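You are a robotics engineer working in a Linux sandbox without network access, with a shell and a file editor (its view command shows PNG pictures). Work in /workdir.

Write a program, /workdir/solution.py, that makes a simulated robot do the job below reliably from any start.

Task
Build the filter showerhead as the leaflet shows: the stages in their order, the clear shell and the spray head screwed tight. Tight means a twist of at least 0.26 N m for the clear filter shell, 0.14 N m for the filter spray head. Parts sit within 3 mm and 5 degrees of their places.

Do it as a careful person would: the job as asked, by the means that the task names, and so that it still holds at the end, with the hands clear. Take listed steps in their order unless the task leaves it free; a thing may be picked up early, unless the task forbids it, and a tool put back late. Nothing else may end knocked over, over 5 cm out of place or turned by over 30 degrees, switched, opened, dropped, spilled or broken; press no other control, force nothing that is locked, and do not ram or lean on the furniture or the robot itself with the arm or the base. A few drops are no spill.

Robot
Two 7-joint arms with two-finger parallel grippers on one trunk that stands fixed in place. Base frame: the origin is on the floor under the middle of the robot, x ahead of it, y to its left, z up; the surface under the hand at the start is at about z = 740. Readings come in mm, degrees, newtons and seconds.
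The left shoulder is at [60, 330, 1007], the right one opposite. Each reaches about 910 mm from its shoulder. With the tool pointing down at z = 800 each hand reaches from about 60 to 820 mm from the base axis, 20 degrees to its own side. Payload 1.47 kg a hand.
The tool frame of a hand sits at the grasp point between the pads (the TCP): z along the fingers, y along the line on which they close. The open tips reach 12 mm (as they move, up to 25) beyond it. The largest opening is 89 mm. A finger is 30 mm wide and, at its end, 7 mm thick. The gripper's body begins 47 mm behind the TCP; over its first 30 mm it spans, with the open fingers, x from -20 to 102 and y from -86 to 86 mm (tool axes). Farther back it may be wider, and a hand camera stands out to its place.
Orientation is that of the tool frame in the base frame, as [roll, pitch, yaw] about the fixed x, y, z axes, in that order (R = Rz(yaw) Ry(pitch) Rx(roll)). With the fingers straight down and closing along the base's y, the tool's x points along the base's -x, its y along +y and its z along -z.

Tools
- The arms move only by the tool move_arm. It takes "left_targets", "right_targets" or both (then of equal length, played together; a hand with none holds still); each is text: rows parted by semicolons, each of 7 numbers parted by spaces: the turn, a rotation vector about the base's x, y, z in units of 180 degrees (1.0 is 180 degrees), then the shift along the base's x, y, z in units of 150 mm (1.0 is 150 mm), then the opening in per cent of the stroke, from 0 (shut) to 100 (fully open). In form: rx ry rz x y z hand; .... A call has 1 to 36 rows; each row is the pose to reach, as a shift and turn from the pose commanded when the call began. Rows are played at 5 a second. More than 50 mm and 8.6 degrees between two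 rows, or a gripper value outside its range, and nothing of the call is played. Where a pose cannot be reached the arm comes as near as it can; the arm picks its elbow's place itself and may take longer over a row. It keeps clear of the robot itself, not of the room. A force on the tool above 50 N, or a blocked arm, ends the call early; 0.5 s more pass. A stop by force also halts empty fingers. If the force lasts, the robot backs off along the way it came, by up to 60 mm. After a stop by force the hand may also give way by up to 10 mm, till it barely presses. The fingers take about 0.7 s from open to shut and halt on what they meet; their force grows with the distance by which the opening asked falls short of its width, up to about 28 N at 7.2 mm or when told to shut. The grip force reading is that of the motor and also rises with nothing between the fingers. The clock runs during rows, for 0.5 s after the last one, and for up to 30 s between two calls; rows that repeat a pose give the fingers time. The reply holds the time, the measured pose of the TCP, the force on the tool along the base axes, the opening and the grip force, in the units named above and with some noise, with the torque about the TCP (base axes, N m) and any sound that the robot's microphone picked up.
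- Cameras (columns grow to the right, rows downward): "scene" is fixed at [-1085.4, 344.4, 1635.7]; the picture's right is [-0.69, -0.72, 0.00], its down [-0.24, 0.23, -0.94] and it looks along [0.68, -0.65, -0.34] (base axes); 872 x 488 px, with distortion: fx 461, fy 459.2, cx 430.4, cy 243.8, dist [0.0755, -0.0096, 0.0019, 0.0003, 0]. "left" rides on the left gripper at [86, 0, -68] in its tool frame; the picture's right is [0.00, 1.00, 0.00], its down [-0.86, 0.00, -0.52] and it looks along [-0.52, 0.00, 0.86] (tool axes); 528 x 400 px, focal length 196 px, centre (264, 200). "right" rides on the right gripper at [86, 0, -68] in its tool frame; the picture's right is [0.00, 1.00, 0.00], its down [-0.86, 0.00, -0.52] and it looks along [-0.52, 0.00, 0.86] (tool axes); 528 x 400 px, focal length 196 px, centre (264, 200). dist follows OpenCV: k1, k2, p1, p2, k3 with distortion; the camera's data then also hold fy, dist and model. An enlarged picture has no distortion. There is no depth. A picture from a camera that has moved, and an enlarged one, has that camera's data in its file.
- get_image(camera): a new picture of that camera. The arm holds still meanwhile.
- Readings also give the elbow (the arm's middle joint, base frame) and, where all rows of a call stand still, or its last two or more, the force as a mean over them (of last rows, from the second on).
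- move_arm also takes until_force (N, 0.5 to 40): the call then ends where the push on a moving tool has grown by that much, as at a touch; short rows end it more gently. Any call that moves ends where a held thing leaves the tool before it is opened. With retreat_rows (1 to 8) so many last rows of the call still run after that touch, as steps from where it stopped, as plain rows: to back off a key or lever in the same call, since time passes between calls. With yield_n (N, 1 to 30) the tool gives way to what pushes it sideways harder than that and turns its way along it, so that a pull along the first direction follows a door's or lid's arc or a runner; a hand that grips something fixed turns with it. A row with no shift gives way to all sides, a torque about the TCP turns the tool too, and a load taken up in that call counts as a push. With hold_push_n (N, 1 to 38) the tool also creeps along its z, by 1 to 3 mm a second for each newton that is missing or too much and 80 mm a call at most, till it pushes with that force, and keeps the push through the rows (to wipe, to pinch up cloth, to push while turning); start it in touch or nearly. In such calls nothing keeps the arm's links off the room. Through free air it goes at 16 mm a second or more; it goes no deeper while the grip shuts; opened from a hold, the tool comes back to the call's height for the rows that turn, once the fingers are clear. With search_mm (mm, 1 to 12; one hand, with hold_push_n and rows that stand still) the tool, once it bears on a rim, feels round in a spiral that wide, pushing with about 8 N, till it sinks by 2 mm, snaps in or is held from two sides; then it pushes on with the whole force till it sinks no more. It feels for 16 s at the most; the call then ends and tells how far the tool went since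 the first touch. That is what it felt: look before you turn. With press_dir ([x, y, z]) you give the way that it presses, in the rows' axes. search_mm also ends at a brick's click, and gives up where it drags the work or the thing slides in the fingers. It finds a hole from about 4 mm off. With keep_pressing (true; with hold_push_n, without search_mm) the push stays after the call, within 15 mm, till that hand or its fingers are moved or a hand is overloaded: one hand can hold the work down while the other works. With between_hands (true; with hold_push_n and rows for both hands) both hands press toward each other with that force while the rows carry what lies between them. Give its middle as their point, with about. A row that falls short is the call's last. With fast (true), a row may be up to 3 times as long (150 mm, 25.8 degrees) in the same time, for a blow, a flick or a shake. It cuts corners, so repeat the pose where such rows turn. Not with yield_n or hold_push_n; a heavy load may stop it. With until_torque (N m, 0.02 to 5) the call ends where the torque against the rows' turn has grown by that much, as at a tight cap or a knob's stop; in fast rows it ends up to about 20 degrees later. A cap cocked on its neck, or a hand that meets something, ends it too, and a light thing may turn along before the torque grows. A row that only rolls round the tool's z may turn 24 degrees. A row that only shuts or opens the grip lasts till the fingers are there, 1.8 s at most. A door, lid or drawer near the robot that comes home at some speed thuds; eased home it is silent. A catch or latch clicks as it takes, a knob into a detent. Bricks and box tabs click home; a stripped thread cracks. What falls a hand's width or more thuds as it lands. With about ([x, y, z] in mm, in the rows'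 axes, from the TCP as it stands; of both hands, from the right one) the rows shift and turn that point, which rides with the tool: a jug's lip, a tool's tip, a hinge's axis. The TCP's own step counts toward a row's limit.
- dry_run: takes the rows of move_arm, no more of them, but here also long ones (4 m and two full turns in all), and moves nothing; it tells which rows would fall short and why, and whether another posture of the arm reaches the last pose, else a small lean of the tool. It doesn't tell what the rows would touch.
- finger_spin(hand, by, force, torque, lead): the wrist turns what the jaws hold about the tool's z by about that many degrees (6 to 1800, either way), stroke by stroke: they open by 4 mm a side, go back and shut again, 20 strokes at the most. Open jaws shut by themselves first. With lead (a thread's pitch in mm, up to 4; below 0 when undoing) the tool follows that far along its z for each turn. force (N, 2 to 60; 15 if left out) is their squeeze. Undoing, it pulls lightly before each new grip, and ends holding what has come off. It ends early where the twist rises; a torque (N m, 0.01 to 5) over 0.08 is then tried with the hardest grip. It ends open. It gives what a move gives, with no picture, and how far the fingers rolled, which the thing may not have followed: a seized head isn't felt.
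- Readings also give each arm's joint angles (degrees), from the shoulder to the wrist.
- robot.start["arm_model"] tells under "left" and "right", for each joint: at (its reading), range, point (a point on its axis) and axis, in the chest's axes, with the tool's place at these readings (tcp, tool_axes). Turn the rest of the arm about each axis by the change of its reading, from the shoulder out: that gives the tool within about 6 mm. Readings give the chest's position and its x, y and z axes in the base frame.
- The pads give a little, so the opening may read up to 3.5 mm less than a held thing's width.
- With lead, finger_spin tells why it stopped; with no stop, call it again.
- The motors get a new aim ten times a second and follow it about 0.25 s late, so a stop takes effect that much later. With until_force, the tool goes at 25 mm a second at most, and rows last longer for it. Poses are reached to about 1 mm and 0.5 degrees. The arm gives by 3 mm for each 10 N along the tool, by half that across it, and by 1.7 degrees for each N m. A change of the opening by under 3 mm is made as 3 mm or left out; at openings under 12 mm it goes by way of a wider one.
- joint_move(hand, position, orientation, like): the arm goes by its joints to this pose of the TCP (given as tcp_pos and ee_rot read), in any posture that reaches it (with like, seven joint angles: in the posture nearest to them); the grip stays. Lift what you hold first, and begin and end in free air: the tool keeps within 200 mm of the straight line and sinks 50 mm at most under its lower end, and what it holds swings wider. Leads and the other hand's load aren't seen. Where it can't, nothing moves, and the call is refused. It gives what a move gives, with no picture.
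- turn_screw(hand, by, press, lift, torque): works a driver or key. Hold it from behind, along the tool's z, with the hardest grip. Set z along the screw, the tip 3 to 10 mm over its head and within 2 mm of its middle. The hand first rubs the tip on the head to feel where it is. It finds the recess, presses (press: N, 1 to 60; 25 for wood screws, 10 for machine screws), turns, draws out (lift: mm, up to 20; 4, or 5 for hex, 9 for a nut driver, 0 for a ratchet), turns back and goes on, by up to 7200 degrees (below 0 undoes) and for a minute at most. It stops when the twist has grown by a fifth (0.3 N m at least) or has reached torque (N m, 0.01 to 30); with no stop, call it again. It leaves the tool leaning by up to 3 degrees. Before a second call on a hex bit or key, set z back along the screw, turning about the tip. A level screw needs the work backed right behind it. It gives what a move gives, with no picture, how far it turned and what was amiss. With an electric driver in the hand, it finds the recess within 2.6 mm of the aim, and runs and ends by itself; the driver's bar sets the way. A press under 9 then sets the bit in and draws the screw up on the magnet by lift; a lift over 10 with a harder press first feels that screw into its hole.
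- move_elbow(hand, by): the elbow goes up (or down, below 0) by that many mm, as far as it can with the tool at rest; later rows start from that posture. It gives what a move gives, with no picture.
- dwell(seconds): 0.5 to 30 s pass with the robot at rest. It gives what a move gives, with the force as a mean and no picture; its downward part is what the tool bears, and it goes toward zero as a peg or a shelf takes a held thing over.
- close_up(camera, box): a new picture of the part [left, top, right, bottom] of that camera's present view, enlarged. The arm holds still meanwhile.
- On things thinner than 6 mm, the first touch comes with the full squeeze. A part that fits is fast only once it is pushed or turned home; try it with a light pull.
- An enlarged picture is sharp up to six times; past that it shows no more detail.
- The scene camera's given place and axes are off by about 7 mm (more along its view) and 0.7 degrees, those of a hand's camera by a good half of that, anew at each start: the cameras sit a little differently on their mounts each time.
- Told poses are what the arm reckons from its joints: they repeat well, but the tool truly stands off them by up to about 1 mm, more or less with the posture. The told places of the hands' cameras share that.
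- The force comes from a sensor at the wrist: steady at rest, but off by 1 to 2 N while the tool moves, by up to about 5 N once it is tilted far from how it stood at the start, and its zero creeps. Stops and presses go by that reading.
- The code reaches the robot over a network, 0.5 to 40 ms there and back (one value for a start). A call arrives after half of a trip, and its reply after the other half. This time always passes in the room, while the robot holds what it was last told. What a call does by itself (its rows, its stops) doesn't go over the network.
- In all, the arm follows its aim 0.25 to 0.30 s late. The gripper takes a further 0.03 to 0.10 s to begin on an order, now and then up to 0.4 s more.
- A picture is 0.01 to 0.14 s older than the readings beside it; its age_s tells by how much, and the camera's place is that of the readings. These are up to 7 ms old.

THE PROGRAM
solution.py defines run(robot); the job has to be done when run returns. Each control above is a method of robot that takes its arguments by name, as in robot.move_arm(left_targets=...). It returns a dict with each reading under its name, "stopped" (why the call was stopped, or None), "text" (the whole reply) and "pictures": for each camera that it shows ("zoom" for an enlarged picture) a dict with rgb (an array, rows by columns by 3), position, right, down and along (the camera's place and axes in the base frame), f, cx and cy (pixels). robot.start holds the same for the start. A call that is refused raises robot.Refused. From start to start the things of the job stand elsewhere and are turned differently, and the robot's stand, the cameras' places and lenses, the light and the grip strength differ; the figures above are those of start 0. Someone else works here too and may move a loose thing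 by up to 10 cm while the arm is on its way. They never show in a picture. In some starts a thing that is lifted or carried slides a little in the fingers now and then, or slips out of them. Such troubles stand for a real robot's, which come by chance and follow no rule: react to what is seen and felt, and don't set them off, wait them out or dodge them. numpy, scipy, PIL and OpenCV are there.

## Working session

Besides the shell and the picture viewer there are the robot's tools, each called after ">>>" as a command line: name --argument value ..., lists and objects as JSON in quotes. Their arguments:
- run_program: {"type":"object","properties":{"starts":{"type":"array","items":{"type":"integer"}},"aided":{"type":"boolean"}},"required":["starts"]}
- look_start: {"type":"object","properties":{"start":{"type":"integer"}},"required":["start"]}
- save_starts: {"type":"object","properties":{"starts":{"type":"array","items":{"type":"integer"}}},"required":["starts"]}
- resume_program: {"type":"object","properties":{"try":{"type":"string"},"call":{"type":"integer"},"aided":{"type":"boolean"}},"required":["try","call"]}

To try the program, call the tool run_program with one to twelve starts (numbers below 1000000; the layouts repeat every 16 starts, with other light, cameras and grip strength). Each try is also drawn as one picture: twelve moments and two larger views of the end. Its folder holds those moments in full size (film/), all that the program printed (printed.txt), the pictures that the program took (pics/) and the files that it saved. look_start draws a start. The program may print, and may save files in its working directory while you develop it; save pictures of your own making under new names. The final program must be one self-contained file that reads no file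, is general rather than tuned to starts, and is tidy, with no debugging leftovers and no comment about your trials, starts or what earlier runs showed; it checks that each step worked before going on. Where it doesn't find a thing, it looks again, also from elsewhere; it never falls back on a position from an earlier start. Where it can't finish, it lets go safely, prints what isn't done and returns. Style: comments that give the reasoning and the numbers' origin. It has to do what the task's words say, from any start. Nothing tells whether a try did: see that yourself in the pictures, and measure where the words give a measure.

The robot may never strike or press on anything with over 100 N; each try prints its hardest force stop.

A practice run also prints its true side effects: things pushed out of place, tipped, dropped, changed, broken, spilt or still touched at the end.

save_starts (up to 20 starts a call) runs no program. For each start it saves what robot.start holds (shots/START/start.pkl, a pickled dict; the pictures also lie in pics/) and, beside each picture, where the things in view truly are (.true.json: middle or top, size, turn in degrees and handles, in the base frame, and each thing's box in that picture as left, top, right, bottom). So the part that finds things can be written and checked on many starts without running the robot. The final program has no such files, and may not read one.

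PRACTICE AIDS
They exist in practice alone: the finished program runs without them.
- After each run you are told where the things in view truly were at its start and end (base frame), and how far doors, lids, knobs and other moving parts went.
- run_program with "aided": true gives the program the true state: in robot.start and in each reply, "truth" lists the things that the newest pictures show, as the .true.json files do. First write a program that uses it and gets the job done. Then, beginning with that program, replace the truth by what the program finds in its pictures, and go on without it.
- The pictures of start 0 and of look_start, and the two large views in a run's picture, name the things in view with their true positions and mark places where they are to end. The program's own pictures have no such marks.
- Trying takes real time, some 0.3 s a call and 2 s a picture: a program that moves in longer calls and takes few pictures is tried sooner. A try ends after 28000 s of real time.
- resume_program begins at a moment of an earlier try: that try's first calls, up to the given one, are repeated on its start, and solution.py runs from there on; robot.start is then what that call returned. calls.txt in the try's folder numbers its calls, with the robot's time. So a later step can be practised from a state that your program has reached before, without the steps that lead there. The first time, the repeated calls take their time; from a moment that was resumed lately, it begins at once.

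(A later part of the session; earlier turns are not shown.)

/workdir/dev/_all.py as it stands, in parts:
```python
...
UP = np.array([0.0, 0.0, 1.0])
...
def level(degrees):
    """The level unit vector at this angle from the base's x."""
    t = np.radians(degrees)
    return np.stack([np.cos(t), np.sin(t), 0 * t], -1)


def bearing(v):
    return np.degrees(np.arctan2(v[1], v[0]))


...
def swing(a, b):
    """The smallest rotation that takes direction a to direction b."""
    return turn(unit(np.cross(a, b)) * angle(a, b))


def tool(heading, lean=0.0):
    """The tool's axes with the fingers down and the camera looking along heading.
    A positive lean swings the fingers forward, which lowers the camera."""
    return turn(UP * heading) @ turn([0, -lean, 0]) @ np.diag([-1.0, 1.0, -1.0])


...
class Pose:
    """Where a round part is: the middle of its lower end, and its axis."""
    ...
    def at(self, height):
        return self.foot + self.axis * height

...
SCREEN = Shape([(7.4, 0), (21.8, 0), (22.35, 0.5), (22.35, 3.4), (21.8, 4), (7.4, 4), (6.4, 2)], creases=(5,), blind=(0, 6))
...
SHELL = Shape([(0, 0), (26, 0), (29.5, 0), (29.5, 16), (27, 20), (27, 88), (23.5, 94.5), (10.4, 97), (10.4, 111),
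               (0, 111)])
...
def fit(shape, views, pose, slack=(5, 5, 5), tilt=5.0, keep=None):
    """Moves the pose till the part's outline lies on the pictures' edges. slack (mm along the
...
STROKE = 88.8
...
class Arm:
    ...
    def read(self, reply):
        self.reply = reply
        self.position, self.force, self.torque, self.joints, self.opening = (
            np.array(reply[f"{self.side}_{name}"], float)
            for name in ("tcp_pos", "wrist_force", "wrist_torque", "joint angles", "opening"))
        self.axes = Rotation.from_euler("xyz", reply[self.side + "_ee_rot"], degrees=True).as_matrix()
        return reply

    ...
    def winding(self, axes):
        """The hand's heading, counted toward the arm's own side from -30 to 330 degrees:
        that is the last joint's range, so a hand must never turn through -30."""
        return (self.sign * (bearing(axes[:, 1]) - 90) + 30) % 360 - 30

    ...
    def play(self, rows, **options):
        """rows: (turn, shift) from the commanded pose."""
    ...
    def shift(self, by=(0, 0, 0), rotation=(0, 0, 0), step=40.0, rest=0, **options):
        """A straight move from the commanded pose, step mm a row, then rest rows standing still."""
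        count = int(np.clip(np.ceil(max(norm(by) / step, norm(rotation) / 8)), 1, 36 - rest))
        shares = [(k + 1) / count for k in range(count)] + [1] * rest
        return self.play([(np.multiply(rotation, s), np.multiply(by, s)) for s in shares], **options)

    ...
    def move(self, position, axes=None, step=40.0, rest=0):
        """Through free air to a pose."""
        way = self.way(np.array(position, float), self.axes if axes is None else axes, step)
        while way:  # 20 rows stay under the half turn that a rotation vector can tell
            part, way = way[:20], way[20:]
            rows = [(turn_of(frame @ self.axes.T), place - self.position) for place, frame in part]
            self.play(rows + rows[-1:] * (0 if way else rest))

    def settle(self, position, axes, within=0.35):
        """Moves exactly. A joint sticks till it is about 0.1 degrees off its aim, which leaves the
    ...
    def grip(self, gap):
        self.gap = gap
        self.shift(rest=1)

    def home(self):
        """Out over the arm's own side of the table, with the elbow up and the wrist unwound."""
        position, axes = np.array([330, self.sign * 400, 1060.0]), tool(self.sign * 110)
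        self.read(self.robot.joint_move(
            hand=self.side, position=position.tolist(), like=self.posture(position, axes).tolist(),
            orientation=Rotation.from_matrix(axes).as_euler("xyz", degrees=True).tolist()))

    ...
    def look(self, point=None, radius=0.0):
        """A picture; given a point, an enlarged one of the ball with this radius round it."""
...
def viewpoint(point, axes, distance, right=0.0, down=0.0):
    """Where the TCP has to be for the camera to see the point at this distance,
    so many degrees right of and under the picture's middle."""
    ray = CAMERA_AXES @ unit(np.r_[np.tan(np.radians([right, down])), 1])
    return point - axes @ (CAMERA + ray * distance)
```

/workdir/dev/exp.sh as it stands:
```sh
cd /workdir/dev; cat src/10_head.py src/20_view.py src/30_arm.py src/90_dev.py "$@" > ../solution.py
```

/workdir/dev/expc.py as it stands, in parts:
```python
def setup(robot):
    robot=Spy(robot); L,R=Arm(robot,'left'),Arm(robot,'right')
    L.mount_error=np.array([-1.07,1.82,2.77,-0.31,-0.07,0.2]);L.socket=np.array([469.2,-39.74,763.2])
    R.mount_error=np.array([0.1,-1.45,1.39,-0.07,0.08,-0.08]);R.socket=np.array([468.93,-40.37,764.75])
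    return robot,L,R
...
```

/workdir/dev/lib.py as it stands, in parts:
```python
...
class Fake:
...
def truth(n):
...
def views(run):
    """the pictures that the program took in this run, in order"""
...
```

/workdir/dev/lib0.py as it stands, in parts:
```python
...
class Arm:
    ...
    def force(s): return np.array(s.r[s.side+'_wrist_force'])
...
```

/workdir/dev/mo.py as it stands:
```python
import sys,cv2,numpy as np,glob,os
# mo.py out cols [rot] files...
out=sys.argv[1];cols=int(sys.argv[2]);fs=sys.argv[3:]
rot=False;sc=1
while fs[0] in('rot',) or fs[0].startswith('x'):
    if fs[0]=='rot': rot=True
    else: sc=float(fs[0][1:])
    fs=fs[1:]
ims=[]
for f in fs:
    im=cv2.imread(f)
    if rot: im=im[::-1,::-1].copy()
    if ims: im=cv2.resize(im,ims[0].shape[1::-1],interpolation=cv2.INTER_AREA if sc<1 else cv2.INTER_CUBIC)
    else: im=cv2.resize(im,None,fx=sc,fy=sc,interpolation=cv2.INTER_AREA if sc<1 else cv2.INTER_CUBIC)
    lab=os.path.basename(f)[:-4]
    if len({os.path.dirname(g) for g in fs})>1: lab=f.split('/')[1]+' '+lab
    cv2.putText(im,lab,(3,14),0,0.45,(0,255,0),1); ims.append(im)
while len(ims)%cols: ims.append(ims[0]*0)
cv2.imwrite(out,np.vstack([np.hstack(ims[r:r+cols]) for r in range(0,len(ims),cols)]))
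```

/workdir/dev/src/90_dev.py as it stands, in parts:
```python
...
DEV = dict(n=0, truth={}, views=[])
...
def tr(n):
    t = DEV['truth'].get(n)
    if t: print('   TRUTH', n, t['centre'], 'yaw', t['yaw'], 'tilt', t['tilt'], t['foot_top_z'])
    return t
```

View /workdir/dev/a.png

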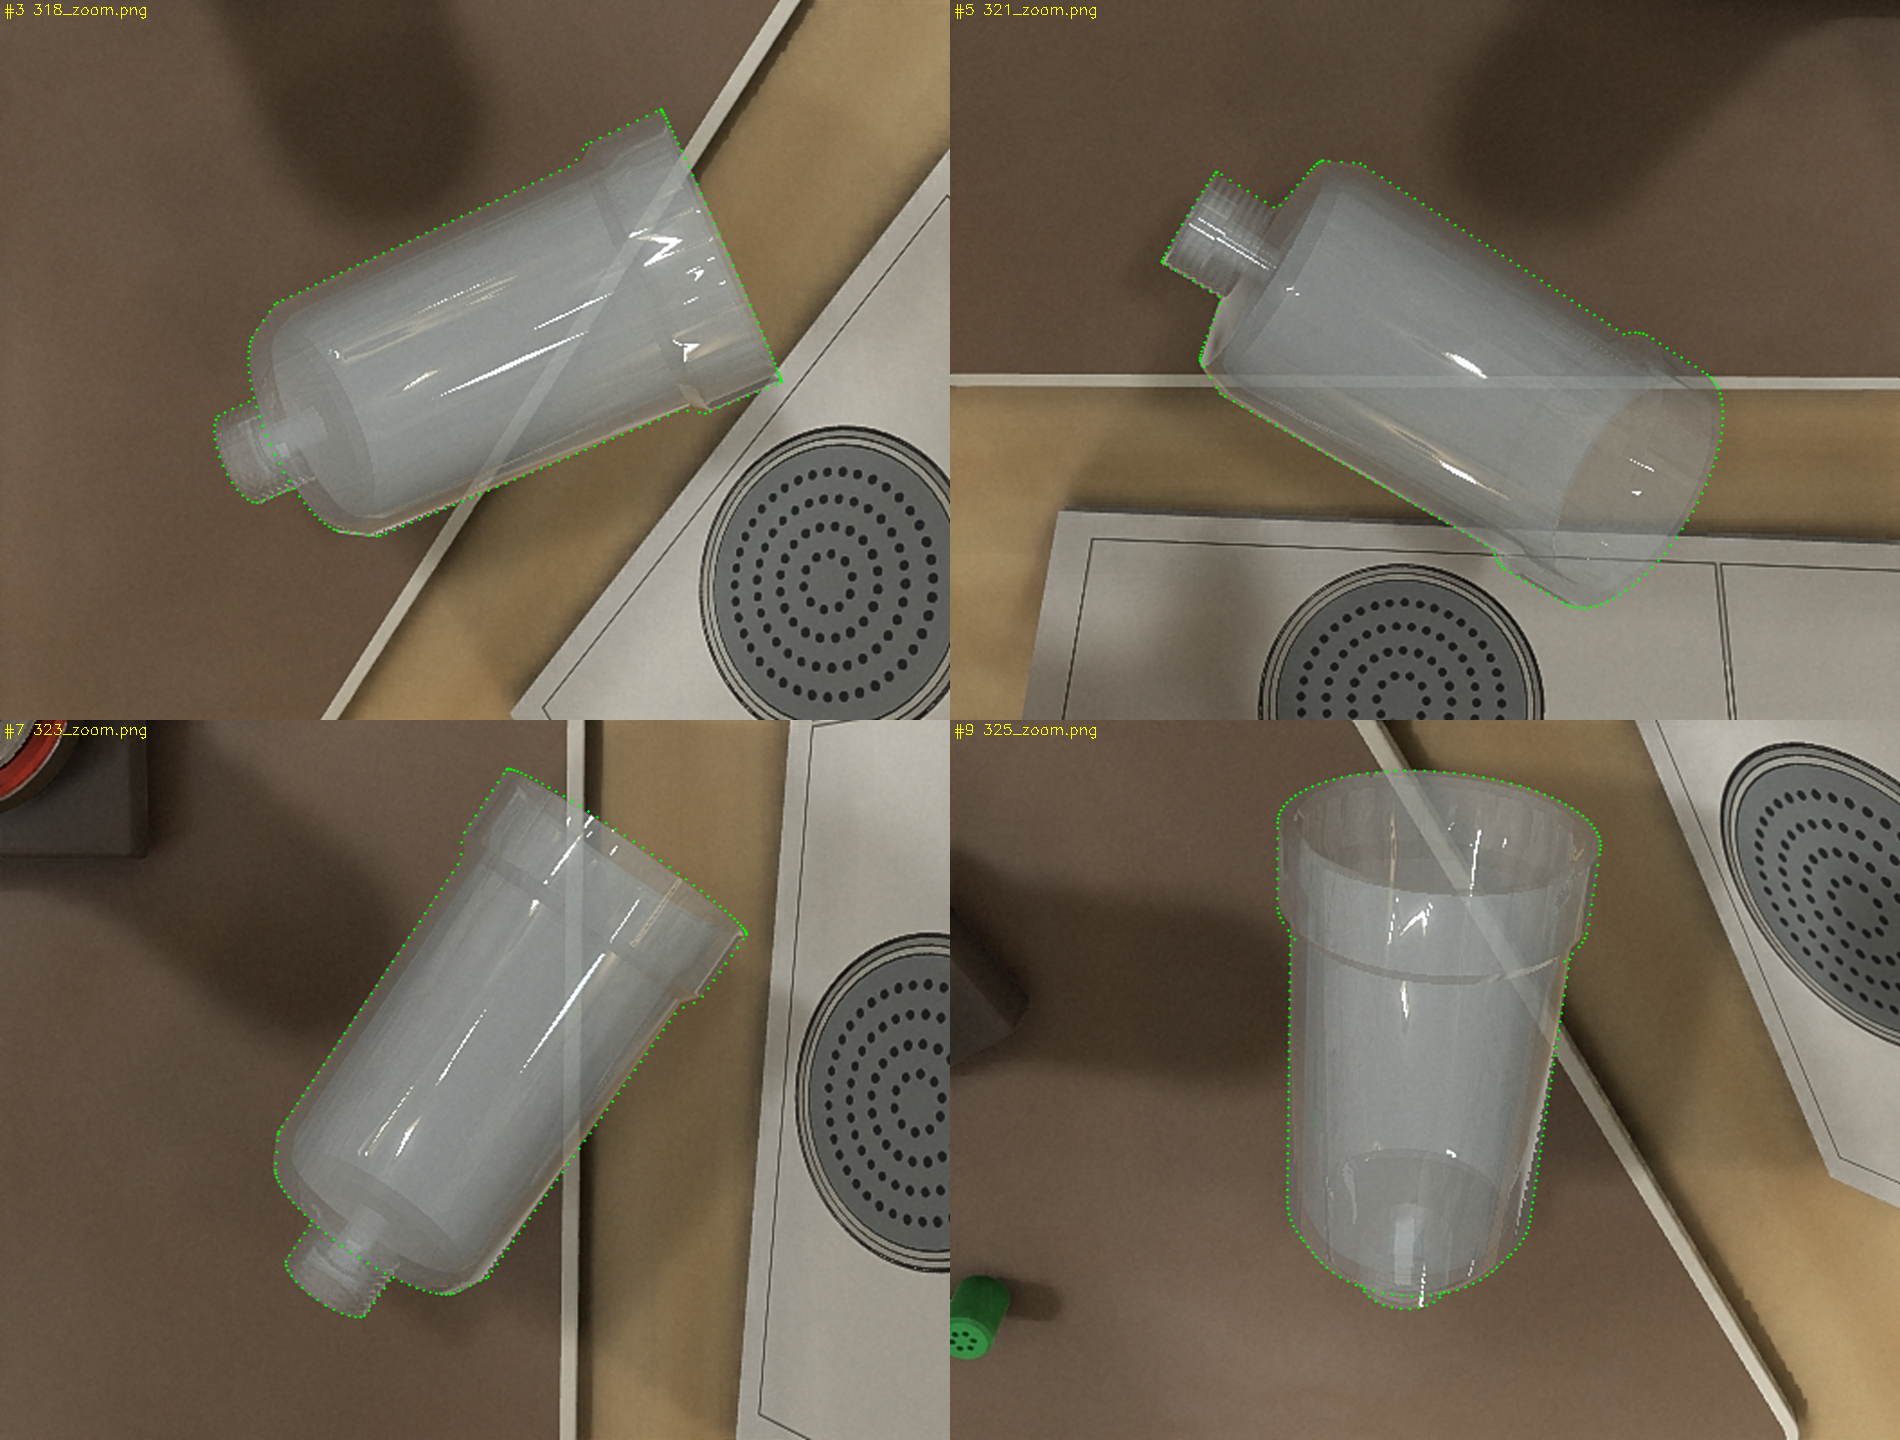

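```bash
cd /workdir && cat > dev/exp8.py <<'E'
def run(robot):
    robot,L,R=setup(robot); R.gap=STROKE; R.home(); a=L
    P=Pose([609.1,-76.8,778],[-.56,-.83,-.035]); hd=bearing(-P.axis)
    Rt=tool(hd,10); a.gap=80; a.move(P.at(60)+UP*200,Rt); a.move(P.at(60)+UP*80,Rt,rest=2); print(a.joints)
    P=fit(SHELL,[a.look(P.at(55),70)],P); print(P)
    a.settle(P.at(60)+UP*60,Rt,1); a.shift(-UP*58,step=10,until_force=6); a.grip(0); a.shift(UP*30,step=10); a.shift(UP*170,rest=2)
    held=Pose(Rt.T@(-P.axis*60-UP*2),Rt.T@P.axis)
    def inhand():
        Q=Pose(a.position+a.axes@held.foot,a.axes@held.axis); Q2=fit(SHELL,[a.look(Q.at(55),70)],Q); print('held',Q,'->',Q2,Q2.at(55.5)); tr('shell')
        return Pose((Q2.foot-a.position)@a.axes,Q2.axis@a.axes)
    held=inhand()
    B=Pose(a.socket-UP*16)
    Rt=tool(72,-80); Rt=swing(Rt@held.axis,UP)@Rt
    a.move(B.at(175)-Rt@held.foot,Rt); print(a.joints); a.move(B.at(135)-Rt@held.foot,Rt,rest=2); held=inhand(); print(a.joints)
    v=a.look(B.at(100),50); print(fit(SCREEN,[v],Pose(B.at(104))))
    R2=tool(-200,30); R.move(viewpoint(B.at(125),R2,280),R2,rest=2); R.look(B.at(125),80)
    Rt=swing(Rt@held.axis,UP)@Rt
    a.settle(B.at(113)-Rt@held.foot,Rt); tr('shell')
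    a.shift(-UP*78,step=5,until_force=6); tr('shell'); R.look(B.at(80),80); a.look(B.at(50),50); print(a.joints)
E
bash dev/exp.sh expc.py exp8.py
```

```text
(no output)
```

>>> resume_program --try "runs/019_start6" --call 270 --aided true

```text
start 6: the program ran to its end; ended at 397 s after 24 calls; force stops 0; side effects: sf shell is still touched; picture: runs/021_start6/film.png
truly, at the start (base frame, mm): shower filter base middle [340.0, 6.0, 809.0], turned -81.0 degrees; filter housing seal middle [359.0, 84.0, 757.0], turned -90.0 degrees; steel filter screen middle [359.0, 175.0, 758.0], turned -90.0 degrees; cotton filter stage middle [578.0, -199.0, 755.0], turned -50.0 degrees; copper filter stage middle [507.0, 267.0, 747.0], turned 11.0 degrees; carbon filter stage middle [386.0, -134.0, 755.0], turned 153.0 degrees; mineral filter stage middle [477.0, 158.0, 755.0], turned 78.0 degrees; steel filter screen middle [359.0, -255.0, 758.0], turned -90.0 degrees; flow restrictor middle [438.0, -137.0, 757.0], turned -26.0 degrees; clear filter shell middle [566.0, -114.0, 776.0], turned -123.0 degrees; filter spray head middle [586.0, 222.0, 780.0], turned -98.0 degrees; brown work board middle [444.0, -40.0, 752.0], turned -90.0 degrees; shower filter leaflet middle [749.0, -10.0, 873.0], turned -93.0 degrees
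truly, at the end (base frame, mm): shower filter base middle [469.0, -40.0, 809.0], turned -90.0 degrees; filter housing seal middle [469.0, -40.0, 780.0], turned -89.0 degrees; steel filter screen middle [469.0, -40.0, 794.0], turned -69.0 degrees; cotton filter stage middle [469.0, -41.0, 803.0], turned -101.0 degrees; copper filter stage middle [469.0, -40.0, 817.0], turned 13.0 degrees; carbon filter stage middle [469.0, -41.0, 831.0], turned -114.0 degrees; mineral filter stage middle [469.0, -40.0, 845.0], turned 77.0 degrees; steel filter screen middle [469.0, -40.0, 854.0], turned -90.0 degrees; flow restrictor middle [438.0, -137.0, 757.0], turned -26.0 degrees; clear filter shell middle [469.0, -40.0, 846.0], turned 41.0 degrees; filter spray head middle [586.0, 222.0, 780.0], turned -98.0 degrees; brown work board middle [444.0, -40.0, 752.0], turned -90.0 degrees; shower filter leaflet middle [749.0, -10.0, 873.0], turned -93.0 degrees; purple work board middle [524.0, -50.0, 536.0], turned -90.0 degrees
.03] fit 0.86
  #6 move<settle l t370.6 p[ 576.7 -124.5  835.1] h56 F[-0.4 -0.3  0.3] T[ 0.03 -0.06  0.01] op80.0 g0.0
  #7 settle l t372.8 p[ 575.  -124.6  835.6] h56 F[-0.3 -0.3  0.3] T[ 0.04 -0.05  0.01] op80.0 g0.1
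  #8 settle l t374.2 p[ 575.6 -125.5  835.2] h56 F[-0.3 -0.3  0.4] T[ 0.02 -0.03  0.01] op80.0 g0.1
  #9 shift l t377.1 p[ 575.8 -124.8  776.8] h56 F[-0.4 -0.4  0.7] T[ 0.04 -0.05  0.  ] op80.0 g0.0
  #10 shift<grip l t378.4 p[ 575.1 -125.3  776.7] h56 F[-0.5 -0.2  0.5] T[ 0.   -0.04  0.  ] op53.6 g27.9
  #11 shift l t379.6 p[ 575.2 -126.2  807.3] h56 F[-0.4 -0.4 -0.3] T[ 0.05 -0.05  0.  ] op53.6 g27.9
  #12 shift l t381.5 p[ 574.9 -123.9  960. ] h56 F[-0.4 -0.3 -0.1] T[ 0.02 -0.05  0.01] op53.6 g27.8 left hand out of reach, approached as far as the arm can: row 5 (row 5: the arm is stretched; short by 17.0 mm and 0.0 degrees)
held [608.28 -74.08 959.83] axis [-0.56 -0.83 -0.03] fit 0.00 -> [608.3  -73.47 960.28] axis [-0.55 -0.84 -0.03] fit 0.75 [ 577.9  -119.87  958.5 ]
   TRUTH shell [577.0, -121.0, 959.0] yaw -36.0 tilt 92 [917.0, 1001.0]
  #14 move l t385.0 p[468.8 -38.1 983.3] h72 F[-0.7 -0.2 -0.7] T[-0.04  0.    0.07] op53.6 g27.5
[ -24.3   28.5   47.2  115.5   70.2   68.9 -132.8]
  #15 move l t386.4 p[469.9 -38.1 941.4] h72 F[-0.7  0.2 -1.2] T[-0.11  0.01  0.1 ] op53.6 g27.1
held [469.49 -39.9  880.94] axis [0. 0. 1.] fit 0.00 -> [469.54 -40.18 880.83] axis [0.   0.01 1.  ] fit 0.77 [469.59 -39.92 936.33]
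   TRUTH shell [469.0, -40.0, 937.0] yaw 41.0 tilt 0 [882.0, 993.0]
[ -22.1   34.3   45.1  115.1   68.6   66.4 -136.6]
[468.91 -40.91 849.82] axis [0.02 0.01 1.  ] fit 0.70
  #18 move r t390.2 p[591.7 -92.4 994. ] h198 F[0.  0.  0.5] T[-0.02 -0.05  0.03] op88.8 g0.1 right hand out of reach, approached as far as the arm can: row 15 (row 15: the arm is stretched; short by 10.0 mm and 2.0 degrees)
  #20 move<settle l t391.4 p[469.8 -38.1 921. ] h72 F[-0.8  0.  -1.3] T[-0.11  0.02  0.1 ] op53.6 g28.0
  #21 settle l t392.8 p[469.7 -38.  921.5] h72 F[-0.7  0.1 -1.1] T[-0.1   0.01  0.09] op53.6 g27.9
   TRUTH shell [469.0, -40.0, 918.0] yaw 41.0 tilt 0 [862.0, 973.0]
  #22 shift l t396.7 p[469.3 -38.5 850.6] h72 F[-1.3  0.4  0.2] T[-0.04  0.03  0.11] op53.6 g28.7 stopped in row 16 (left hand): the force on the tool changed by as much as was asked; the commanded pose now lies on the row's line, as far along as the tool got
   TRUTH shell [469.0, -40.0, 846.0] yaw 41.0 tilt 0 [791.0, 902.0]
[ -17.8   46.9   40.4  112.3   65.5   61.9 -144.5]
```

```bash
cd /workdir && head -20 runs/021_start6/printed.txt | cut -c1-170; python3 dev/mo.py dev/a.png 3 $(ls runs/021_start6/pics/*.png | tail -6)
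```

```text
  #1 __init__<setup l t361.5 p[ 330.9  399.  1060.2] h110 F[-0.3 -0.2  0.2] T[ 0.02 -0.06  0.01] op54.8 g0.1
  #1 __init__<setup r t361.5 p[468.8 -41.1 986.5] h90 F[-0.1 -0.4  0.6] T[ 0.07 -0.03  0.02] op54.8 g0.1
  #2 home r t363.3 p[ 329.7 -400.5 1059.7] h110 F[0.1 0.1 0.3] T[0.   0.   0.02] op54.8 g0.0
  #3 move l t367.5 p[ 571.4 -117.8  976.5] h57 F[-0.5 -0.3  0.3] T[ 0.02 -0.06  0.  ] op80.0 g0.0 left hand out of reach, approached as far as the arm can: row 15 (row 15
  #4 move l t369.2 p[ 575.3 -126.9  855.9] h56 F[-0.4 -0.3  0.3] T[ 0.04 -0.05  0.  ] op80.0 g0.0
[ 33.6  57.1  23.9  51.8 -30.3  77.9 -68.9]
[609.51 -75.77 777.16] axis [-0.56 -0.83 -0.03] fit 0.86
  #6 move<settle l t370.6 p[ 576.7 -124.5  835.1] h56 F[-0.4 -0.3  0.3] T[ 0.03 -0.06  0.01] op80.0 g0.0
  #7 settle l t372.8 p[ 575.  -124.6  835.6] h56 F[-0.3 -0.3  0.3] T[ 0.04 -0.05  0.01] op80.0 g0.1
  #8 settle l t374.2 p[ 575.6 -125.5  835.2] h56 F[-0.3 -0.3  0.4] T[ 0.02 -0.03  0.01] op80.0 g0.1
  #9 shift l t377.1 p[ 575.8 -124.8  776.8] h56 F[-0.4 -0.4  0.7] T[ 0.04 -0.05  0.  ] op80.0 g0.0
  #10 shift<grip l t378.4 p[ 575.1 -125.3  776.7] h56 F[-0.5 -0.2  0.5] T[ 0.   -0.04  0.  ] op53.6 g27.9
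  #11 shift l t379.6 p[ 575.2 -126.2  807.3] h56 F[-0.4 -0.4 -0.3] T[ 0.05 -0.05  0.  ] op53.6 g27.9
  #12 shift l t381.5 p[ 574.9 -123.9  960. ] h56 F[-0.4 -0.3 -0.1] T[ 0.02 -0.05  0.01] op53.6 g27.8 left hand out of reach, approached as far as the arm can: row 5 (row 
held [608.28 -74.08 959.83] axis [-0.56 -0.83 -0.03] fit 0.00 -> [608.3  -73.47 960.28] axis [-0.55 -0.84 -0.03] fit 0.75 [ 577.9  -119.87  958.5 ]
   TRUTH shell [577.0, -121.0, 959.0] yaw -36.0 tilt 92 [917.0, 1001.0]
  #14 move l t385.0 p[468.8 -38.1 983.3] h72 F[-0.7 -0.2 -0.7] T[-0.04  0.    0.07] op53.6 g27.5
[ -24.3   28.5   47.2  115.5   70.2   68.9 -132.8]
  #15 move l t386.4 p[469.9 -38.1 941.4] h72 F[-0.7  0.2 -1.2] T[-0.11  0.01  0.1 ] op53.6 g27.1
held [469.49 -39.9  880.94] axis [0. 0. 1.] fit 0.00 -> [469.54 -40.18 880.83] axis [0.   0.01 1.  ] fit 0.77 [469.59 -39.92 936.33]
```

View /workdir/dev/a.png

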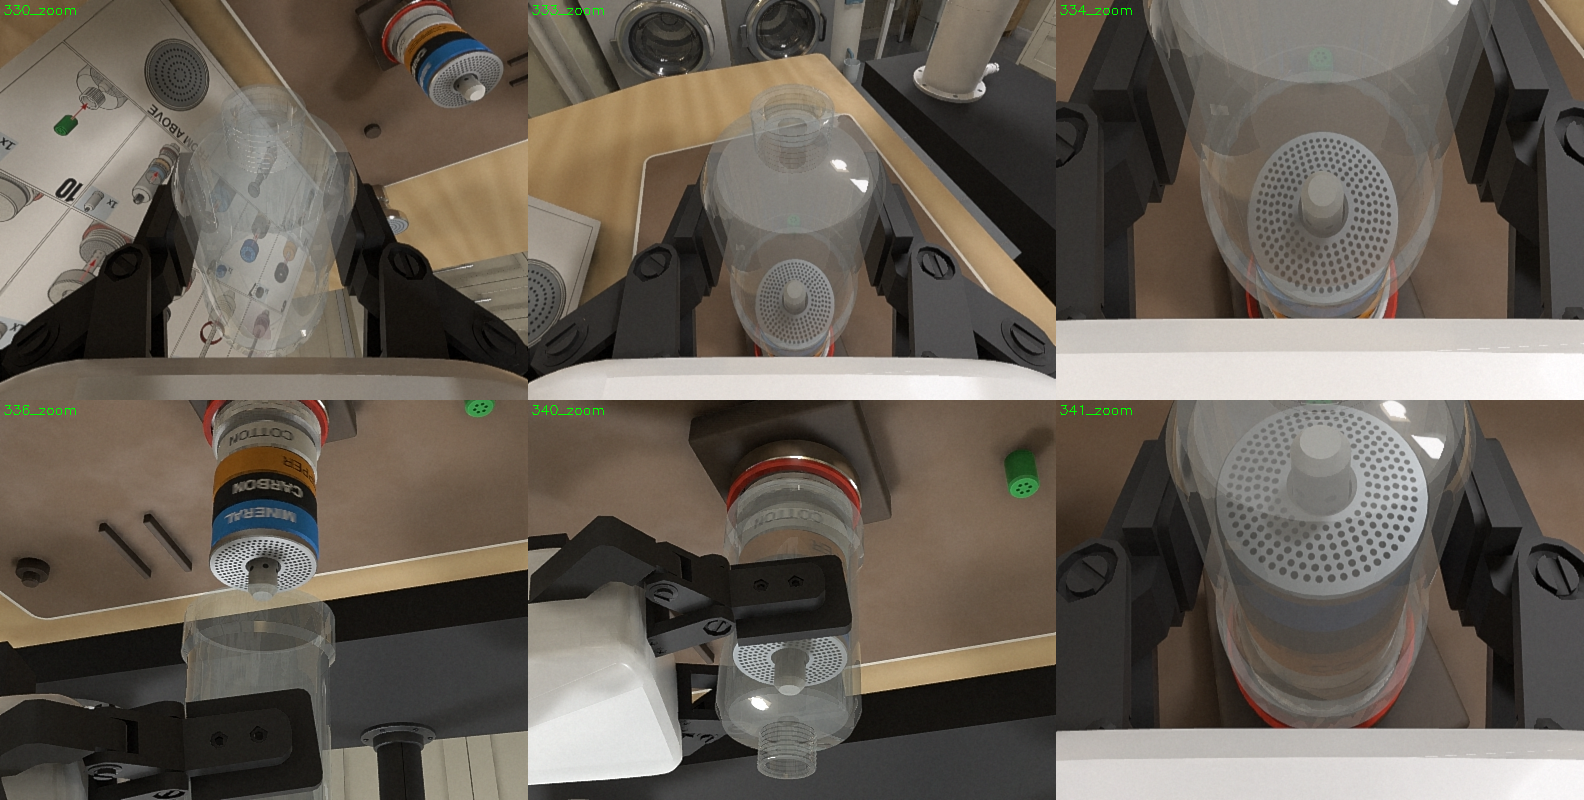

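```bash
cd /workdir && tail -1 runs/021_start6/calls.txt
cat > dev/exp9.py <<'E'
def run(robot):
    robot,L,R=setup(robot); a=L
    R.shift(UP*50); R.home(); L.grip(80); L.shift(level(72)*60); L.shift(UP*150); tr('shell'); L.home()
    a=R; B=Pose(a.socket-UP*16); P=Pose(B.at(43)); a.gap=70
    for stroke in range(6):
        Rt=tool(-10); 
        if stroke==0:
            a.move(P.at(170),Rt,rest=2); print(fit(SHELL,[a.look(P.at(70),60)],P)); a.settle(P.at(140),Rt); a.shift(-UP*60,step=10,until_force=6)
        else: a.settle(np.r_[B.foot[:2],a.position[2]],Rt,0.6)
        a.grip(0); print(a.joints); t0=a.torque[2]
        for k in range(14):
            a.play([(-UP*20,-UP*3*20/360)]*3,until_torque=0.3)
            if abs(a.torque[2]-t0)>0.12 or abs(a.force[2])>15: tr('shell'); a.look(B.at(60),60); return
        print(a.joints); a.grip(70); tr('shell')
E
bash dev/exp.sh expc.py exp9.py
```

```text
294 396.7 s close_up
```

>>> resume_program --try "runs/021_start6" --call 294 --aided true

```text
start 6: the program ran to its end; ended at 515 s after 81 calls; force stops 0; side effects: sf shell is still touched; picture: runs/022_start6/film.png
truly, at the start (base frame, mm): shower filter base middle [340.0, 6.0, 809.0], turned -81.0 degrees; filter housing seal middle [359.0, 84.0, 757.0], turned -90.0 degrees; steel filter screen middle [359.0, 175.0, 758.0], turned -90.0 degrees; cotton filter stage middle [578.0, -199.0, 755.0], turned -50.0 degrees; copper filter stage middle [507.0, 267.0, 747.0], turned 11.0 degrees; carbon filter stage middle [386.0, -134.0, 755.0], turned 153.0 degrees; mineral filter stage middle [477.0, 158.0, 755.0], turned 78.0 degrees; steel filter screen middle [359.0, -255.0, 758.0], turned -90.0 degrees; flow restrictor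 middle [438.0, -137.0, 757.0], turned -26.0 degrees; clear filter shell middle [566.0, -114.0, 776.0], turned -123.0 degrees; filter spray head middle [586.0, 222.0, 780.0], turned -98.0 degrees; brown work board middle [444.0, -40.0, 752.0], turned -90.0 degrees; shower filter leaflet middle [749.0, -10.0, 873.0], turned -93.0 degrees
truly, at the end (base frame, mm): shower filter base middle [469.0, -40.0, 809.0], turned -87.0 degrees; filter housing seal middle [470.0, -40.0, 780.0], turned -86.0 degrees; steel filter screen middle [469.0, -40.0, 794.0], turned -66.0 degrees; cotton filter stage middle [469.0, -41.0, 803.0], turned -98.0 degrees; copper filter stage middle [469.0, -40.0, 817.0], turned 16.0 degrees; carbon filter stage middle [469.0, -40.0, 831.0], turned -110.0 degrees; mineral filter stage middle [469.0, -40.0, 845.0], turned 80.0 degrees; steel filter screen middle [469.0, -40.0, 854.0], turned -87.0 degrees; flow restrictor middle [438.0, -137.0, 757.0], turned -26.0 degrees; clear filter shell middle [469.0, -40.0, 837.0], turned 38.0 degrees; brown work board middle [444.0, -40.0, 752.0], turned -90.0 degrees; shower filter leaflet middle [749.0, -10.0, 873.0], turned -93.0 degrees; purple work board middle [524.0, -50.0, 536.0], turned -90.0 degrees
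#58  r t483.4 p[468.4 -40.  864.4] h190 F[-0.3  0.   1.1] T[ 0.   -0.06  0.  ] op53.6 g27.9
  #59  r t484.6 p[468.6 -40.  864.2] h210 F[-0.4  0.4  0.4] T[ 0.02 -0.02  0.02] op53.6 g27.6
  #60  r t485.7 p[468.7 -39.8 864.1] h230 F[-0.5 -0.1  0.6] T[ 0.06 -0.04  0.04] op53.6 g27.7
  #61  r t486.9 p[468.6 -39.8 863.9] h250 F[-0.8 -0.1  1. ] T[ 0.03 -0.11  0.01] op53.6 g27.1
  #62  r t488.0 p[468.9 -40.1 863.9] h270 F[-1.4  1.6  0.6] T[0.07 0.01 0.04] op53.6 g27.2
  #63  r t489.2 p[469.  -40.2 863.7] h290 F[-1.   0.3  3.4] T[-0.03  0.02  0.01] op53.6 g28.3
[ 40.8  13.2  -5.6 118.6   1.4  48.3 144.3]
  #64 shift<grip r t490.4 p[469.  -40.8 863.2] h290 F[0.1 0.  0.9] T[ 0.   -0.01  0.02] op70.0 g0.1
   TRUTH shell [469.0, -40.0, 839.0] yaw -79.0 tilt 0 [784.0, 895.0]
  #65 move<settle r t494.9 p[469.1 -40.6 862.9] h134 F[0.  0.  0.7] T[ 0.   -0.02  0.02] op70.0 g0.0
  #66 move<settle r t498.9 p[468.9 -40.  863.3] h10 F[-0.4  0.   0.6] T[ 0.01 -0.07  0.02] op70.0 g0.0
  #67 shift<grip r t500.3 p[468.9 -40.  863.4] h10 F[-0.4 -0.1  0.5] T[ 0.03 -0.08  0.02] op54.5 g28.3
[  12.6   14.4   24.   118.4   -8.2   48.7 -128.8]
  #68  r t501.4 p[468.9 -40.  863.3] h30 F[ 0.  -0.1  0.8] T[-0.01 -0.04  0.01] op54.5 g27.6
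  #69  r t502.6 p[468.9 -40.1 863.1] h50 F[0.1 0.3 0.8] T[-0.07 -0.01  0.  ] op54.5 g27.4
  #70  r t503.8 p[468.8 -40.2 863. ] h70 F[-0.4 -0.1  0.9] T[ 0.02 -0.05  0.03] op54.5 g27.4
  #71  r t504.9 p[468.8 -40.2 862.8] h90 F[-0.6  0.5  0.8] T[-0.05 -0.06  0.01] op54.5 g28.0
  #72  r t506.1 p[468.7 -40.3 862.7] h110 F[-0.3  0.2  0.9] T[-0.01 -0.01  0.02] op54.5 g27.8
  #73  r t507.2 p[468.6 -40.2 862.5] h130 F[0.  0.  0.6] T[-0.01  0.03  0.  ] op54.5 g27.9
  #74  r t508.4 p[468.5 -40.2 862.3] h150 F[0.1 0.3 0.8] T[-0.07  0.    0.  ] op54.5 g27.7
  #75  r t509.6 p[468.5 -40.1 862.2] h170 F[0.1 0.3 0.5] T[-0.02  0.01  0.  ] op54.5 g28.0
  #76  r t510.7 p[468.6 -40.1 861.9] h190 F[-0.2 -0.1  0.7] T[ 0.01 -0.03  0.02] op54.5 g28.0
  #77  r t511.9 p[468.5 -40.  861.8] h210 F[0.2 0.2 0.6] T[0.02 0.03 0.01] op54.5 g27.8
  #78  r t513.1 p[468.6 -39.9 861.6] h230 F[0.  0.1 0.6] T[0.02 0.02 0.04] op54.5 g28.1
  #79  r t514.2 p[468.6 -39.8 861.4] h250 F[0.5 0.5 0.7] T[-0.05  0.06  0.01] op54.5 g28.0
  #80  r t515.2 p[468.6 -39.7 861.5] h262 F[-0.1 -0.5  1.4] T[ 0.02 -0.01 -0.26] op54.0 g26.7 stopped in row 3 (right hand): the torque grew by the amount asked; the commanded pose is now the measured one
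   TRUTH shell [469.0, -40.0, 837.0] yaw 38.0 tilt 0 [782.0, 893.0]
```

```bash
cd /workdir && head -64 runs/022_start6/printed.txt | cut -c1-130; tail -1 runs/022_start6/calls.txt
```

```text
  #1 __init__<setup l t397.7 p[469.1 -38.5 850.4] h72 F[-1.   0.2 -0.2] T[-0.08  0.02  0.11] op53.6 g27.8
  #1 __init__<setup r t397.7 p[591.7 -92.6 994.2] h198 F[-0.1 -0.4  0.7] T[ 0.04 -0.07  0.  ] op88.8 g0.1
  #2 shift r t398.5 p[591.2 -93.2 997.3] h198 F[ 0.1 -0.2  1.1] T[ 0.01 -0.06  0.02] op88.8 g0.0 right hand out of reach, approach
  #3 home r t401.8 p[ 329.7 -399.8 1059.9] h110 F[ 0.1 -0.4  0.9] T[0.07 0.   0.02] op88.8 g0.1
  #4 shift<grip l t403.0 p[469.4 -38.2 850.5] h72 F[-0.9  0.1 -0.4] T[-0.1   0.    0.12] op80.4 g0.0
  #5 shift l t404.1 p[488.4  19.7 850.4] h72 F[-0.7  0.3 -0.5] T[-0.11  0.01  0.1 ] op80.4 g0.0
  #6 shift l t405.4 p[ 488.2   19.4 1000.9] h72 F[-0.9  0.  -0.4] T[-0.12  0.01  0.12] op80.4 g0.0
   TRUTH shell [469.0, -40.0, 846.0] yaw 41.0 tilt 0 [791.0, 902.0]
  #7 home l t407.5 p[ 329.9  400.3 1060.4] h110 F[-0.4 -0.2  0.6] T[ 0.01 -0.06  0.02] op80.4 g0.1
  #8 move r t411.1 p[469.2 -40.6 961.9] h10 F[0.5 0.  0.8] T[0.   0.07 0.02] op69.6 g0.0
[468.66 -40.5  791.95] axis [-0.  0.  1.] fit 0.85
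  #10 move<settle r t412.4 p[469.  -40.5 931.7] h10 F[-0.4 -0.1  0.7] T[ 0.01 -0.07  0.03] op69.6 g0.0
  #11 shift r t415.3 p[468.9 -40.2 871.8] h10 F[ 0.1 -0.1  1. ] T[0.02 0.01 0.03] op69.6 g0.0
  #12 shift<grip r t416.7 p[468.8 -40.2 871.7] h10 F[ 0.2 -0.3  1. ] T[0.05 0.01 0.03] op54.0 g27.7
[  16.7   13.2   19.5  117.8   -5.5   50.  -130.9]
  #13  r t417.8 p[469.  -40.3 871.6] h30 F[ 0.  -0.2  0.9] T[ 0.04 -0.02  0.  ] op54.0 g27.4
  #14  r t419.0 p[468.9 -40.3 871.4] h50 F[ 0.2 -0.1  0.6] T[0.03 0.02 0.04] op54.0 g27.1
  #15  r t420.2 p[468.8 -40.3 871.3] h70 F[-0.1 -0.4  0.6] T[ 0.09 -0.02  0.01] op54.0 g27.6
  #16  r t421.3 p[468.7 -40.2 871.5] h90 F[ 0.1 -0.2  0.7] T[0.05 0.02 0.01] op54.0 g27.7
  #17  r t422.5 p[468.7 -40.2 871.3] h110 F[-0.4 -0.2  0.9] T[ 0.05 -0.02  0.01] op54.0 g28.0
  #18  r t423.6 p[468.6 -40.2 871.2] h130 F[-0.2  0.3  0.4] T[ 0.   -0.02  0.01] op54.0 g28.6
  #19  r t424.8 p[468.6 -40.1 871. ] h150 F[-0.4  0.1  2.9] T[-0.01  0.05  0.01] op54.0 g28.0
  #20  r t426.0 p[468.6 -40.6 870.8] h170 F[-0.6  0.3  3.5] T[-0.03 -0.02  0.06] op54.0 g27.7
  #21  r t427.1 p[468.5 -40.4 870.6] h190 F[-0.8  0.2  3.1] T[ 0.   -0.04  0.06] op54.0 g27.9
  #22  r t428.3 p[468.5 -40.2 870.4] h210 F[-0.4  0.6  3.7] T[-0.02  0.02  0.06] op54.0 g27.9
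  #23  r t429.5 p[468.5 -40.2 870.3] h230 F[-0.5  0.5  3.5] T[0.   0.   0.06] op54.0 g27.5
  #24  r t430.6 p[468.9 -39.9 870.2] h250 F[-0.5  0.3  4. ] T[ 0.01 -0.01  0.07] op54.0 g28.2
  #25  r t431.8 p[469.1 -40.  870. ] h270 F[-1.1  0.7  3.5] T[0.11 0.06 0.07] op54.0 g27.6
  #26  r t433.0 p[469.1 -39.8 869.9] h290 F[-0.6  0.2  3.6] T[-0.01  0.    0.07] op54.0 g28.5
[ 42.4  12.9  -7.4 117.8   2.   49.7 144. ]
  #27 shift<grip r t434.1 p[468.6 -40.6 868.8] h290 F[0.  0.2 0.7] T[-0.04 -0.01  0.02] op70.4 g0.0
   TRUTH shell [469.0, -40.0, 844.0] yaw 121.0 tilt 0 [789.0, 900.0]
  #28 move<settle r t438.7 p[469.  -40.9 868.7] h134 F[-0.1  0.2  0.7] T[-0.03 -0.03  0.02] op70.4 g0.0
  #29 move<settle r t442.7 p[468.7 -39.7 868.9] h10 F[0.2 0.1 0.7] T[-0.02  0.02  0.03] op70.4 g0.0
  #30 settle r t444.0 p[468.7 -39.8 869.1] h10 F[0.1 0.2 0.8] T[-0.03 -0.01  0.03] op70.4 g0.0
  #31 shift<grip r t445.8 p[468.8 -39.9 869.3] h10 F[ 0.  -0.3  0.9] T[ 0.03 -0.02  0.03] op54.0 g28.1
[  12.4   13.9   24.2  117.9   -7.7   49.7 -128.9]
  #32  r t446.9 p[468.7 -40.  869.2] h30 F[ 0.  -0.4  0.6] T[ 0.02 -0.02  0.02] op54.0 g27.7
  #33  r t448.1 p[468.7 -40.1 869. ] h50 F[-0.4 -0.5  0.4] T[ 0.01 -0.08  0.03] op54.0 g28.1
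  #34  r t449.3 p[468.6 -40.2 868.9] h70 F[-0.1 -0.3  0.5] T[ 0.01 -0.03  0.02] op54.0 g27.9
  #35  r t450.4 p[468.6 -40.2 868.8] h90 F[-0.2  0.1  0.8] T[-0.03 -0.05  0.01] op54.0 g27.9
  #36  r t451.6 p[468.6 -40.2 868.6] h110 F[-0.8 -0.2  3.4] T[ 0.   -0.01  0.02] op54.0 g27.9
  #37  r t452.8 p[468.5 -40.2 868.5] h130 F[-1.  -0.1  3.7] T[ 0.   -0.04  0.06] op54.0 g27.7
  #38  r t453.9 p[468.4 -40.1 868.3] h150 F[-0.9  0.   3.1] T[-0.04 -0.04  0.06] op54.0 g27.6
  #39  r t455.1 p[468.6 -40.2 868.1] h170 F[-1.   0.2  3.3] T[-0.05 -0.05  0.06] op54.0 g27.7
  #40  r t456.2 p[468.6 -40.  868. ] h190 F[-0.6 -0.1  3.4] T[-0.01  0.    0.06] op54.0 g28.4
  #41  r t457.4 p[468.7 -40.1 867.8] h210 F[-1.3  0.4  3.2] T[ 0.09 -0.02  0.04] op54.0 g28.1
  #42  r t458.6 p[468.6 -40.  867.7] h230 F[-0.5  0.4  3.5] T[-0.05 -0.01  0.06] op54.0 g27.8
  #43  r t459.7 p[468.7 -39.9 867.6] h250 F[-0.6  0.4  3.4] T[-0.03  0.02  0.06] op54.0 g27.3
  #44  r t460.9 p[468.8 -39.8 867.4] h270 F[-0.5  0.6  3.7] T[-0.05 -0.02  0.06] op54.0 g27.6
  #45  r t462.1 p[468.9 -39.9 867.3] h290 F[-0.7  0.5  3.7] T[0.03 0.02 0.06] op54.0 g27.8
[ 39.8  12.9  -4.7 118.3   1.4  48.8 144.7]
  #46 shift<grip r t463.2 p[469. -40. 866.] h290 F[-0.1 -0.2  0.7] T[ 0.03 -0.04  0.02] op70.4 g0.1
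   TRUTH shell [469.0, -40.0, 842.0] yaw -160.0 tilt 0 [786.0, 897.0]
  #47 move<settle r t467.8 p[469.  -40.3 866.2] h130 F[0.3 0.  0.9] T[0.   0.02 0.02] op70.4 g0.2
  #48 move<settle r t471.6 p[469.  -40.4 865.8] h10 F[ 0.1 -0.2  0.8] T[ 0.03 -0.01  0.02] op70.4 g0.0
  #49 shift<grip r t472.9 p[469.  -40.2 865.9] h10 F[0.3 0.  1.2] T[0.01 0.02 0.02] op53.6 g27.5
[  13.    14.3   23.5  117.9   -7.6   49.6 -129.2]
  #50  r t474.1 p[469.  -40.  865.8] h30 F[0.  0.  1.4] T[ 0.03 -0.03  0.  ] op53.6 g27.7
  #51  r t475.2 p[469.1 -40.1 865.6] h50 F[0.  0.3 0.2] T[ 0.   -0.01  0.02] op53.6 g27.6
  #52  r t476.4 p[469.1 -40.1 865.4] h70 F[ 0.  -0.1  0.9] T[ 0.06 -0.01  0.  ] op53.6 g28.0
  #53  r t477.6 p[469.1 -40.1 865.3] h90 F[0.1 0.2 1. ] T[ 0.    0.02 -0.01] op53.6 g28.0
  #54  r t478.7 p[469.  -40.2 865.2] h110 F[ 0.1 -0.1  0.5] T[0.02 0.03 0.  ] op53.6 g27.7
  #55  r t479.9 p[468.9 -40.2 865.1] h130 F[-0.1 -0.1  0.6] T[-0.02 -0.02  0.  ] op53.6 g28.2
375 515.2 s close_up
```

```bash
cd /workdir && cat > dev/exp9.py <<'E'
def run(robot):
    robot,L,R=setup(robot); a=R
    for k in range(30):
        a.play([(-UP*1,-UP*0)]*3); print(a.winding(a.axes).round(1),DEV['truth']['shell']['yaw'],DEV['truth']['base']['yaw'])
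        if a.torque[2]>0.5: break
E
bash dev/exp.sh expc.py exp9.py
```

```text
(no output)
```

>>> resume_program --try "runs/022_start6" --call 373 --aided true

```text
start 6: the program ran to its end; ended at 529 s after 13 calls; force stops 0; side effects: sf shell is still touched; picture: runs/023_start6/film.png
truly, at the start (base frame, mm): shower filter base middle [340.0, 6.0, 809.0], turned -81.0 degrees; filter housing seal middle [359.0, 84.0, 757.0], turned -90.0 degrees; steel filter screen middle [359.0, 175.0, 758.0], turned -90.0 degrees; cotton filter stage middle [578.0, -199.0, 755.0], turned -50.0 degrees; copper filter stage middle [507.0, 267.0, 747.0], turned 11.0 degrees; carbon filter stage middle [386.0, -134.0, 755.0], turned 153.0 degrees; mineral filter stage middle [477.0, 158.0, 755.0], turned 78.0 degrees; steel filter screen middle [359.0, -255.0, 758.0], turned -90.0 degrees; flow restrictor middle [438.0, -137.0, 757.0], turned -26.0 degrees; clear filter shell middle [566.0, -114.0, 776.0], turned -123.0 degrees; filter spray head middle [586.0, 222.0, 780.0], turned -98.0 degrees; brown work board middle [444.0, -40.0, 752.0], turned -90.0 degrees; shower filter leaflet middle [749.0, -10.0, 873.0], turned -93.0 degrees
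truly, at the end (base frame, mm): shower filter base middle [469.0, -40.0, 809.0], turned -94.0 degrees; filter housing seal middle [470.0, -40.0, 780.0], turned -93.0 degrees; steel filter screen middle [469.0, -40.0, 794.0], turned -73.0 degrees; cotton filter stage middle [469.0, -41.0, 803.0], turned -105.0 degrees; copper filter stage middle [469.0, -40.0, 817.0], turned 9.0 degrees; carbon filter stage middle [469.0, -40.0, 831.0], turned -117.0 degrees; mineral filter stage middle [469.0, -40.0, 845.0], turned 73.0 degrees; steel filter screen middle [469.0, -40.0, 854.0], turned -94.0 degrees; flow restrictor middle [438.0, -137.0, 757.0], turned -26.0 degrees; clear filter shell middle [469.0, -40.0, 837.0], turned 33.0 degrees; brown work board middle [444.0, -40.0, 752.0], turned -90.0 degrees; shower filter leaflet middle [749.0, -10.0, 873.0], turned -93.0 degrees; purple work board middle [524.0, -50.0, 536.0], turned -90.0 degrees
  #1 __init__<setup l t515.2 p[ 330.1  400.1 1060.4] h110 F[-0.5 -0.3  0.4] T[ 0.03 -0.08  0.01] op80.4 g0.0
  #1 __init__<setup r t515.2 p[468.7 -39.7 861.5] h250 F[0.5 0.2 0.6] T[-0.02  0.06  0.02] op54.5 g27.8
  #2  r t516.4 p[468.7 -39.7 861.5] h251 F[0.1 0.  0.8] T[0.   0.   0.07] op54.5 g27.9
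250.7 40.0 -93.0
  #3  r t517.5 p[468.7 -39.7 861.6] h252 F[ 0.1 -0.3  1. ] T[0.04 0.01 0.06] op54.5 g27.9
251.9 41.0 -93.0
  #4  r t518.7 p[468.7 -39.7 861.6] h253 F[-0.1 -0.1  0.8] T[ 0.01 -0.04  0.06] op54.5 g27.1
252.8 40.0 -93.0
  #5  r t519.9 p[468.7 -39.7 861.6] h254 F[-0.4 -0.5  0.8] T[ 0.06 -0.07  0.06] op54.5 g27.8
253.9 39.0 -93.0
  #6  r t521.0 p[468.7 -39.7 861.6] h255 F[ 0.1 -0.6  0.8] T[ 0.08 -0.01  0.07] op54.5 g27.4
254.8 38.0 -93.0
  #7  r t522.2 p[468.7 -39.7 861.6] h256 F[ 0.1 -0.7  0.6] T[0.1 0.  0.1] op54.5 g27.8
255.7 37.0 -93.0
  #8  r t523.4 p[468.7 -39.7 861.6] h257 F[ 0.3 -0.4  0.8] T[0.04 0.03 0.13] op54.5 g27.9
257.0 36.0 -93.0
  #9  r t524.5 p[468.7 -39.7 861.6] h258 F[ 0.2 -0.2  0.7] T[ 0.01 -0.01  0.19] op54.5 g27.4
257.7 35.0 -93.0
  #10  r t525.7 p[468.7 -39.7 861.6] h259 F[0.3 0.1 0.5] T[-0.03  0.    0.26] op54.5 g28.0
258.6 35.0 -93.0
  #11  r t526.9 p[468.7 -39.7 861.6] h260 F[ 0.5 -0.2  0.8] T[0.   0.02 0.38] op54.5 g27.7
259.5 34.0 -93.0
  #12  r t528.0 p[468.7 -39.7 861.6] h260 F[ 0.4 -0.3  1. ] T[0.   0.   0.48] op54.5 g27.7
260.3 33.0 -94.0
  #13  r t529.2 p[468.6 -39.4 861.6] h261 F[0.7 0.  0.9] T[0.04 0.06 0.52] op54.5 g27.8
261.2 33.0 -94.0
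```

```bash
cd /workdir && cat > dev/exp9.py <<'E'
def run(robot):
    robot,L,R=setup(robot); a=R
    a.read(robot.finger_spin(hand='right',by=360,force=15,torque=0.35,lead=3)); print(a.reply['text']); tr('shell'); tr('base')
    a.grip(0)
    for k in range(30):
        a.play([(-UP*.5,-UP*0)]*3); print(a.winding(a.axes).round(1),DEV['truth']['shell']['yaw'],DEV['truth']['base']['yaw'])
        if a.torque[2]>0.4: break
E
bash dev/exp.sh expc.py exp9.py
```

```text
(no output)
```

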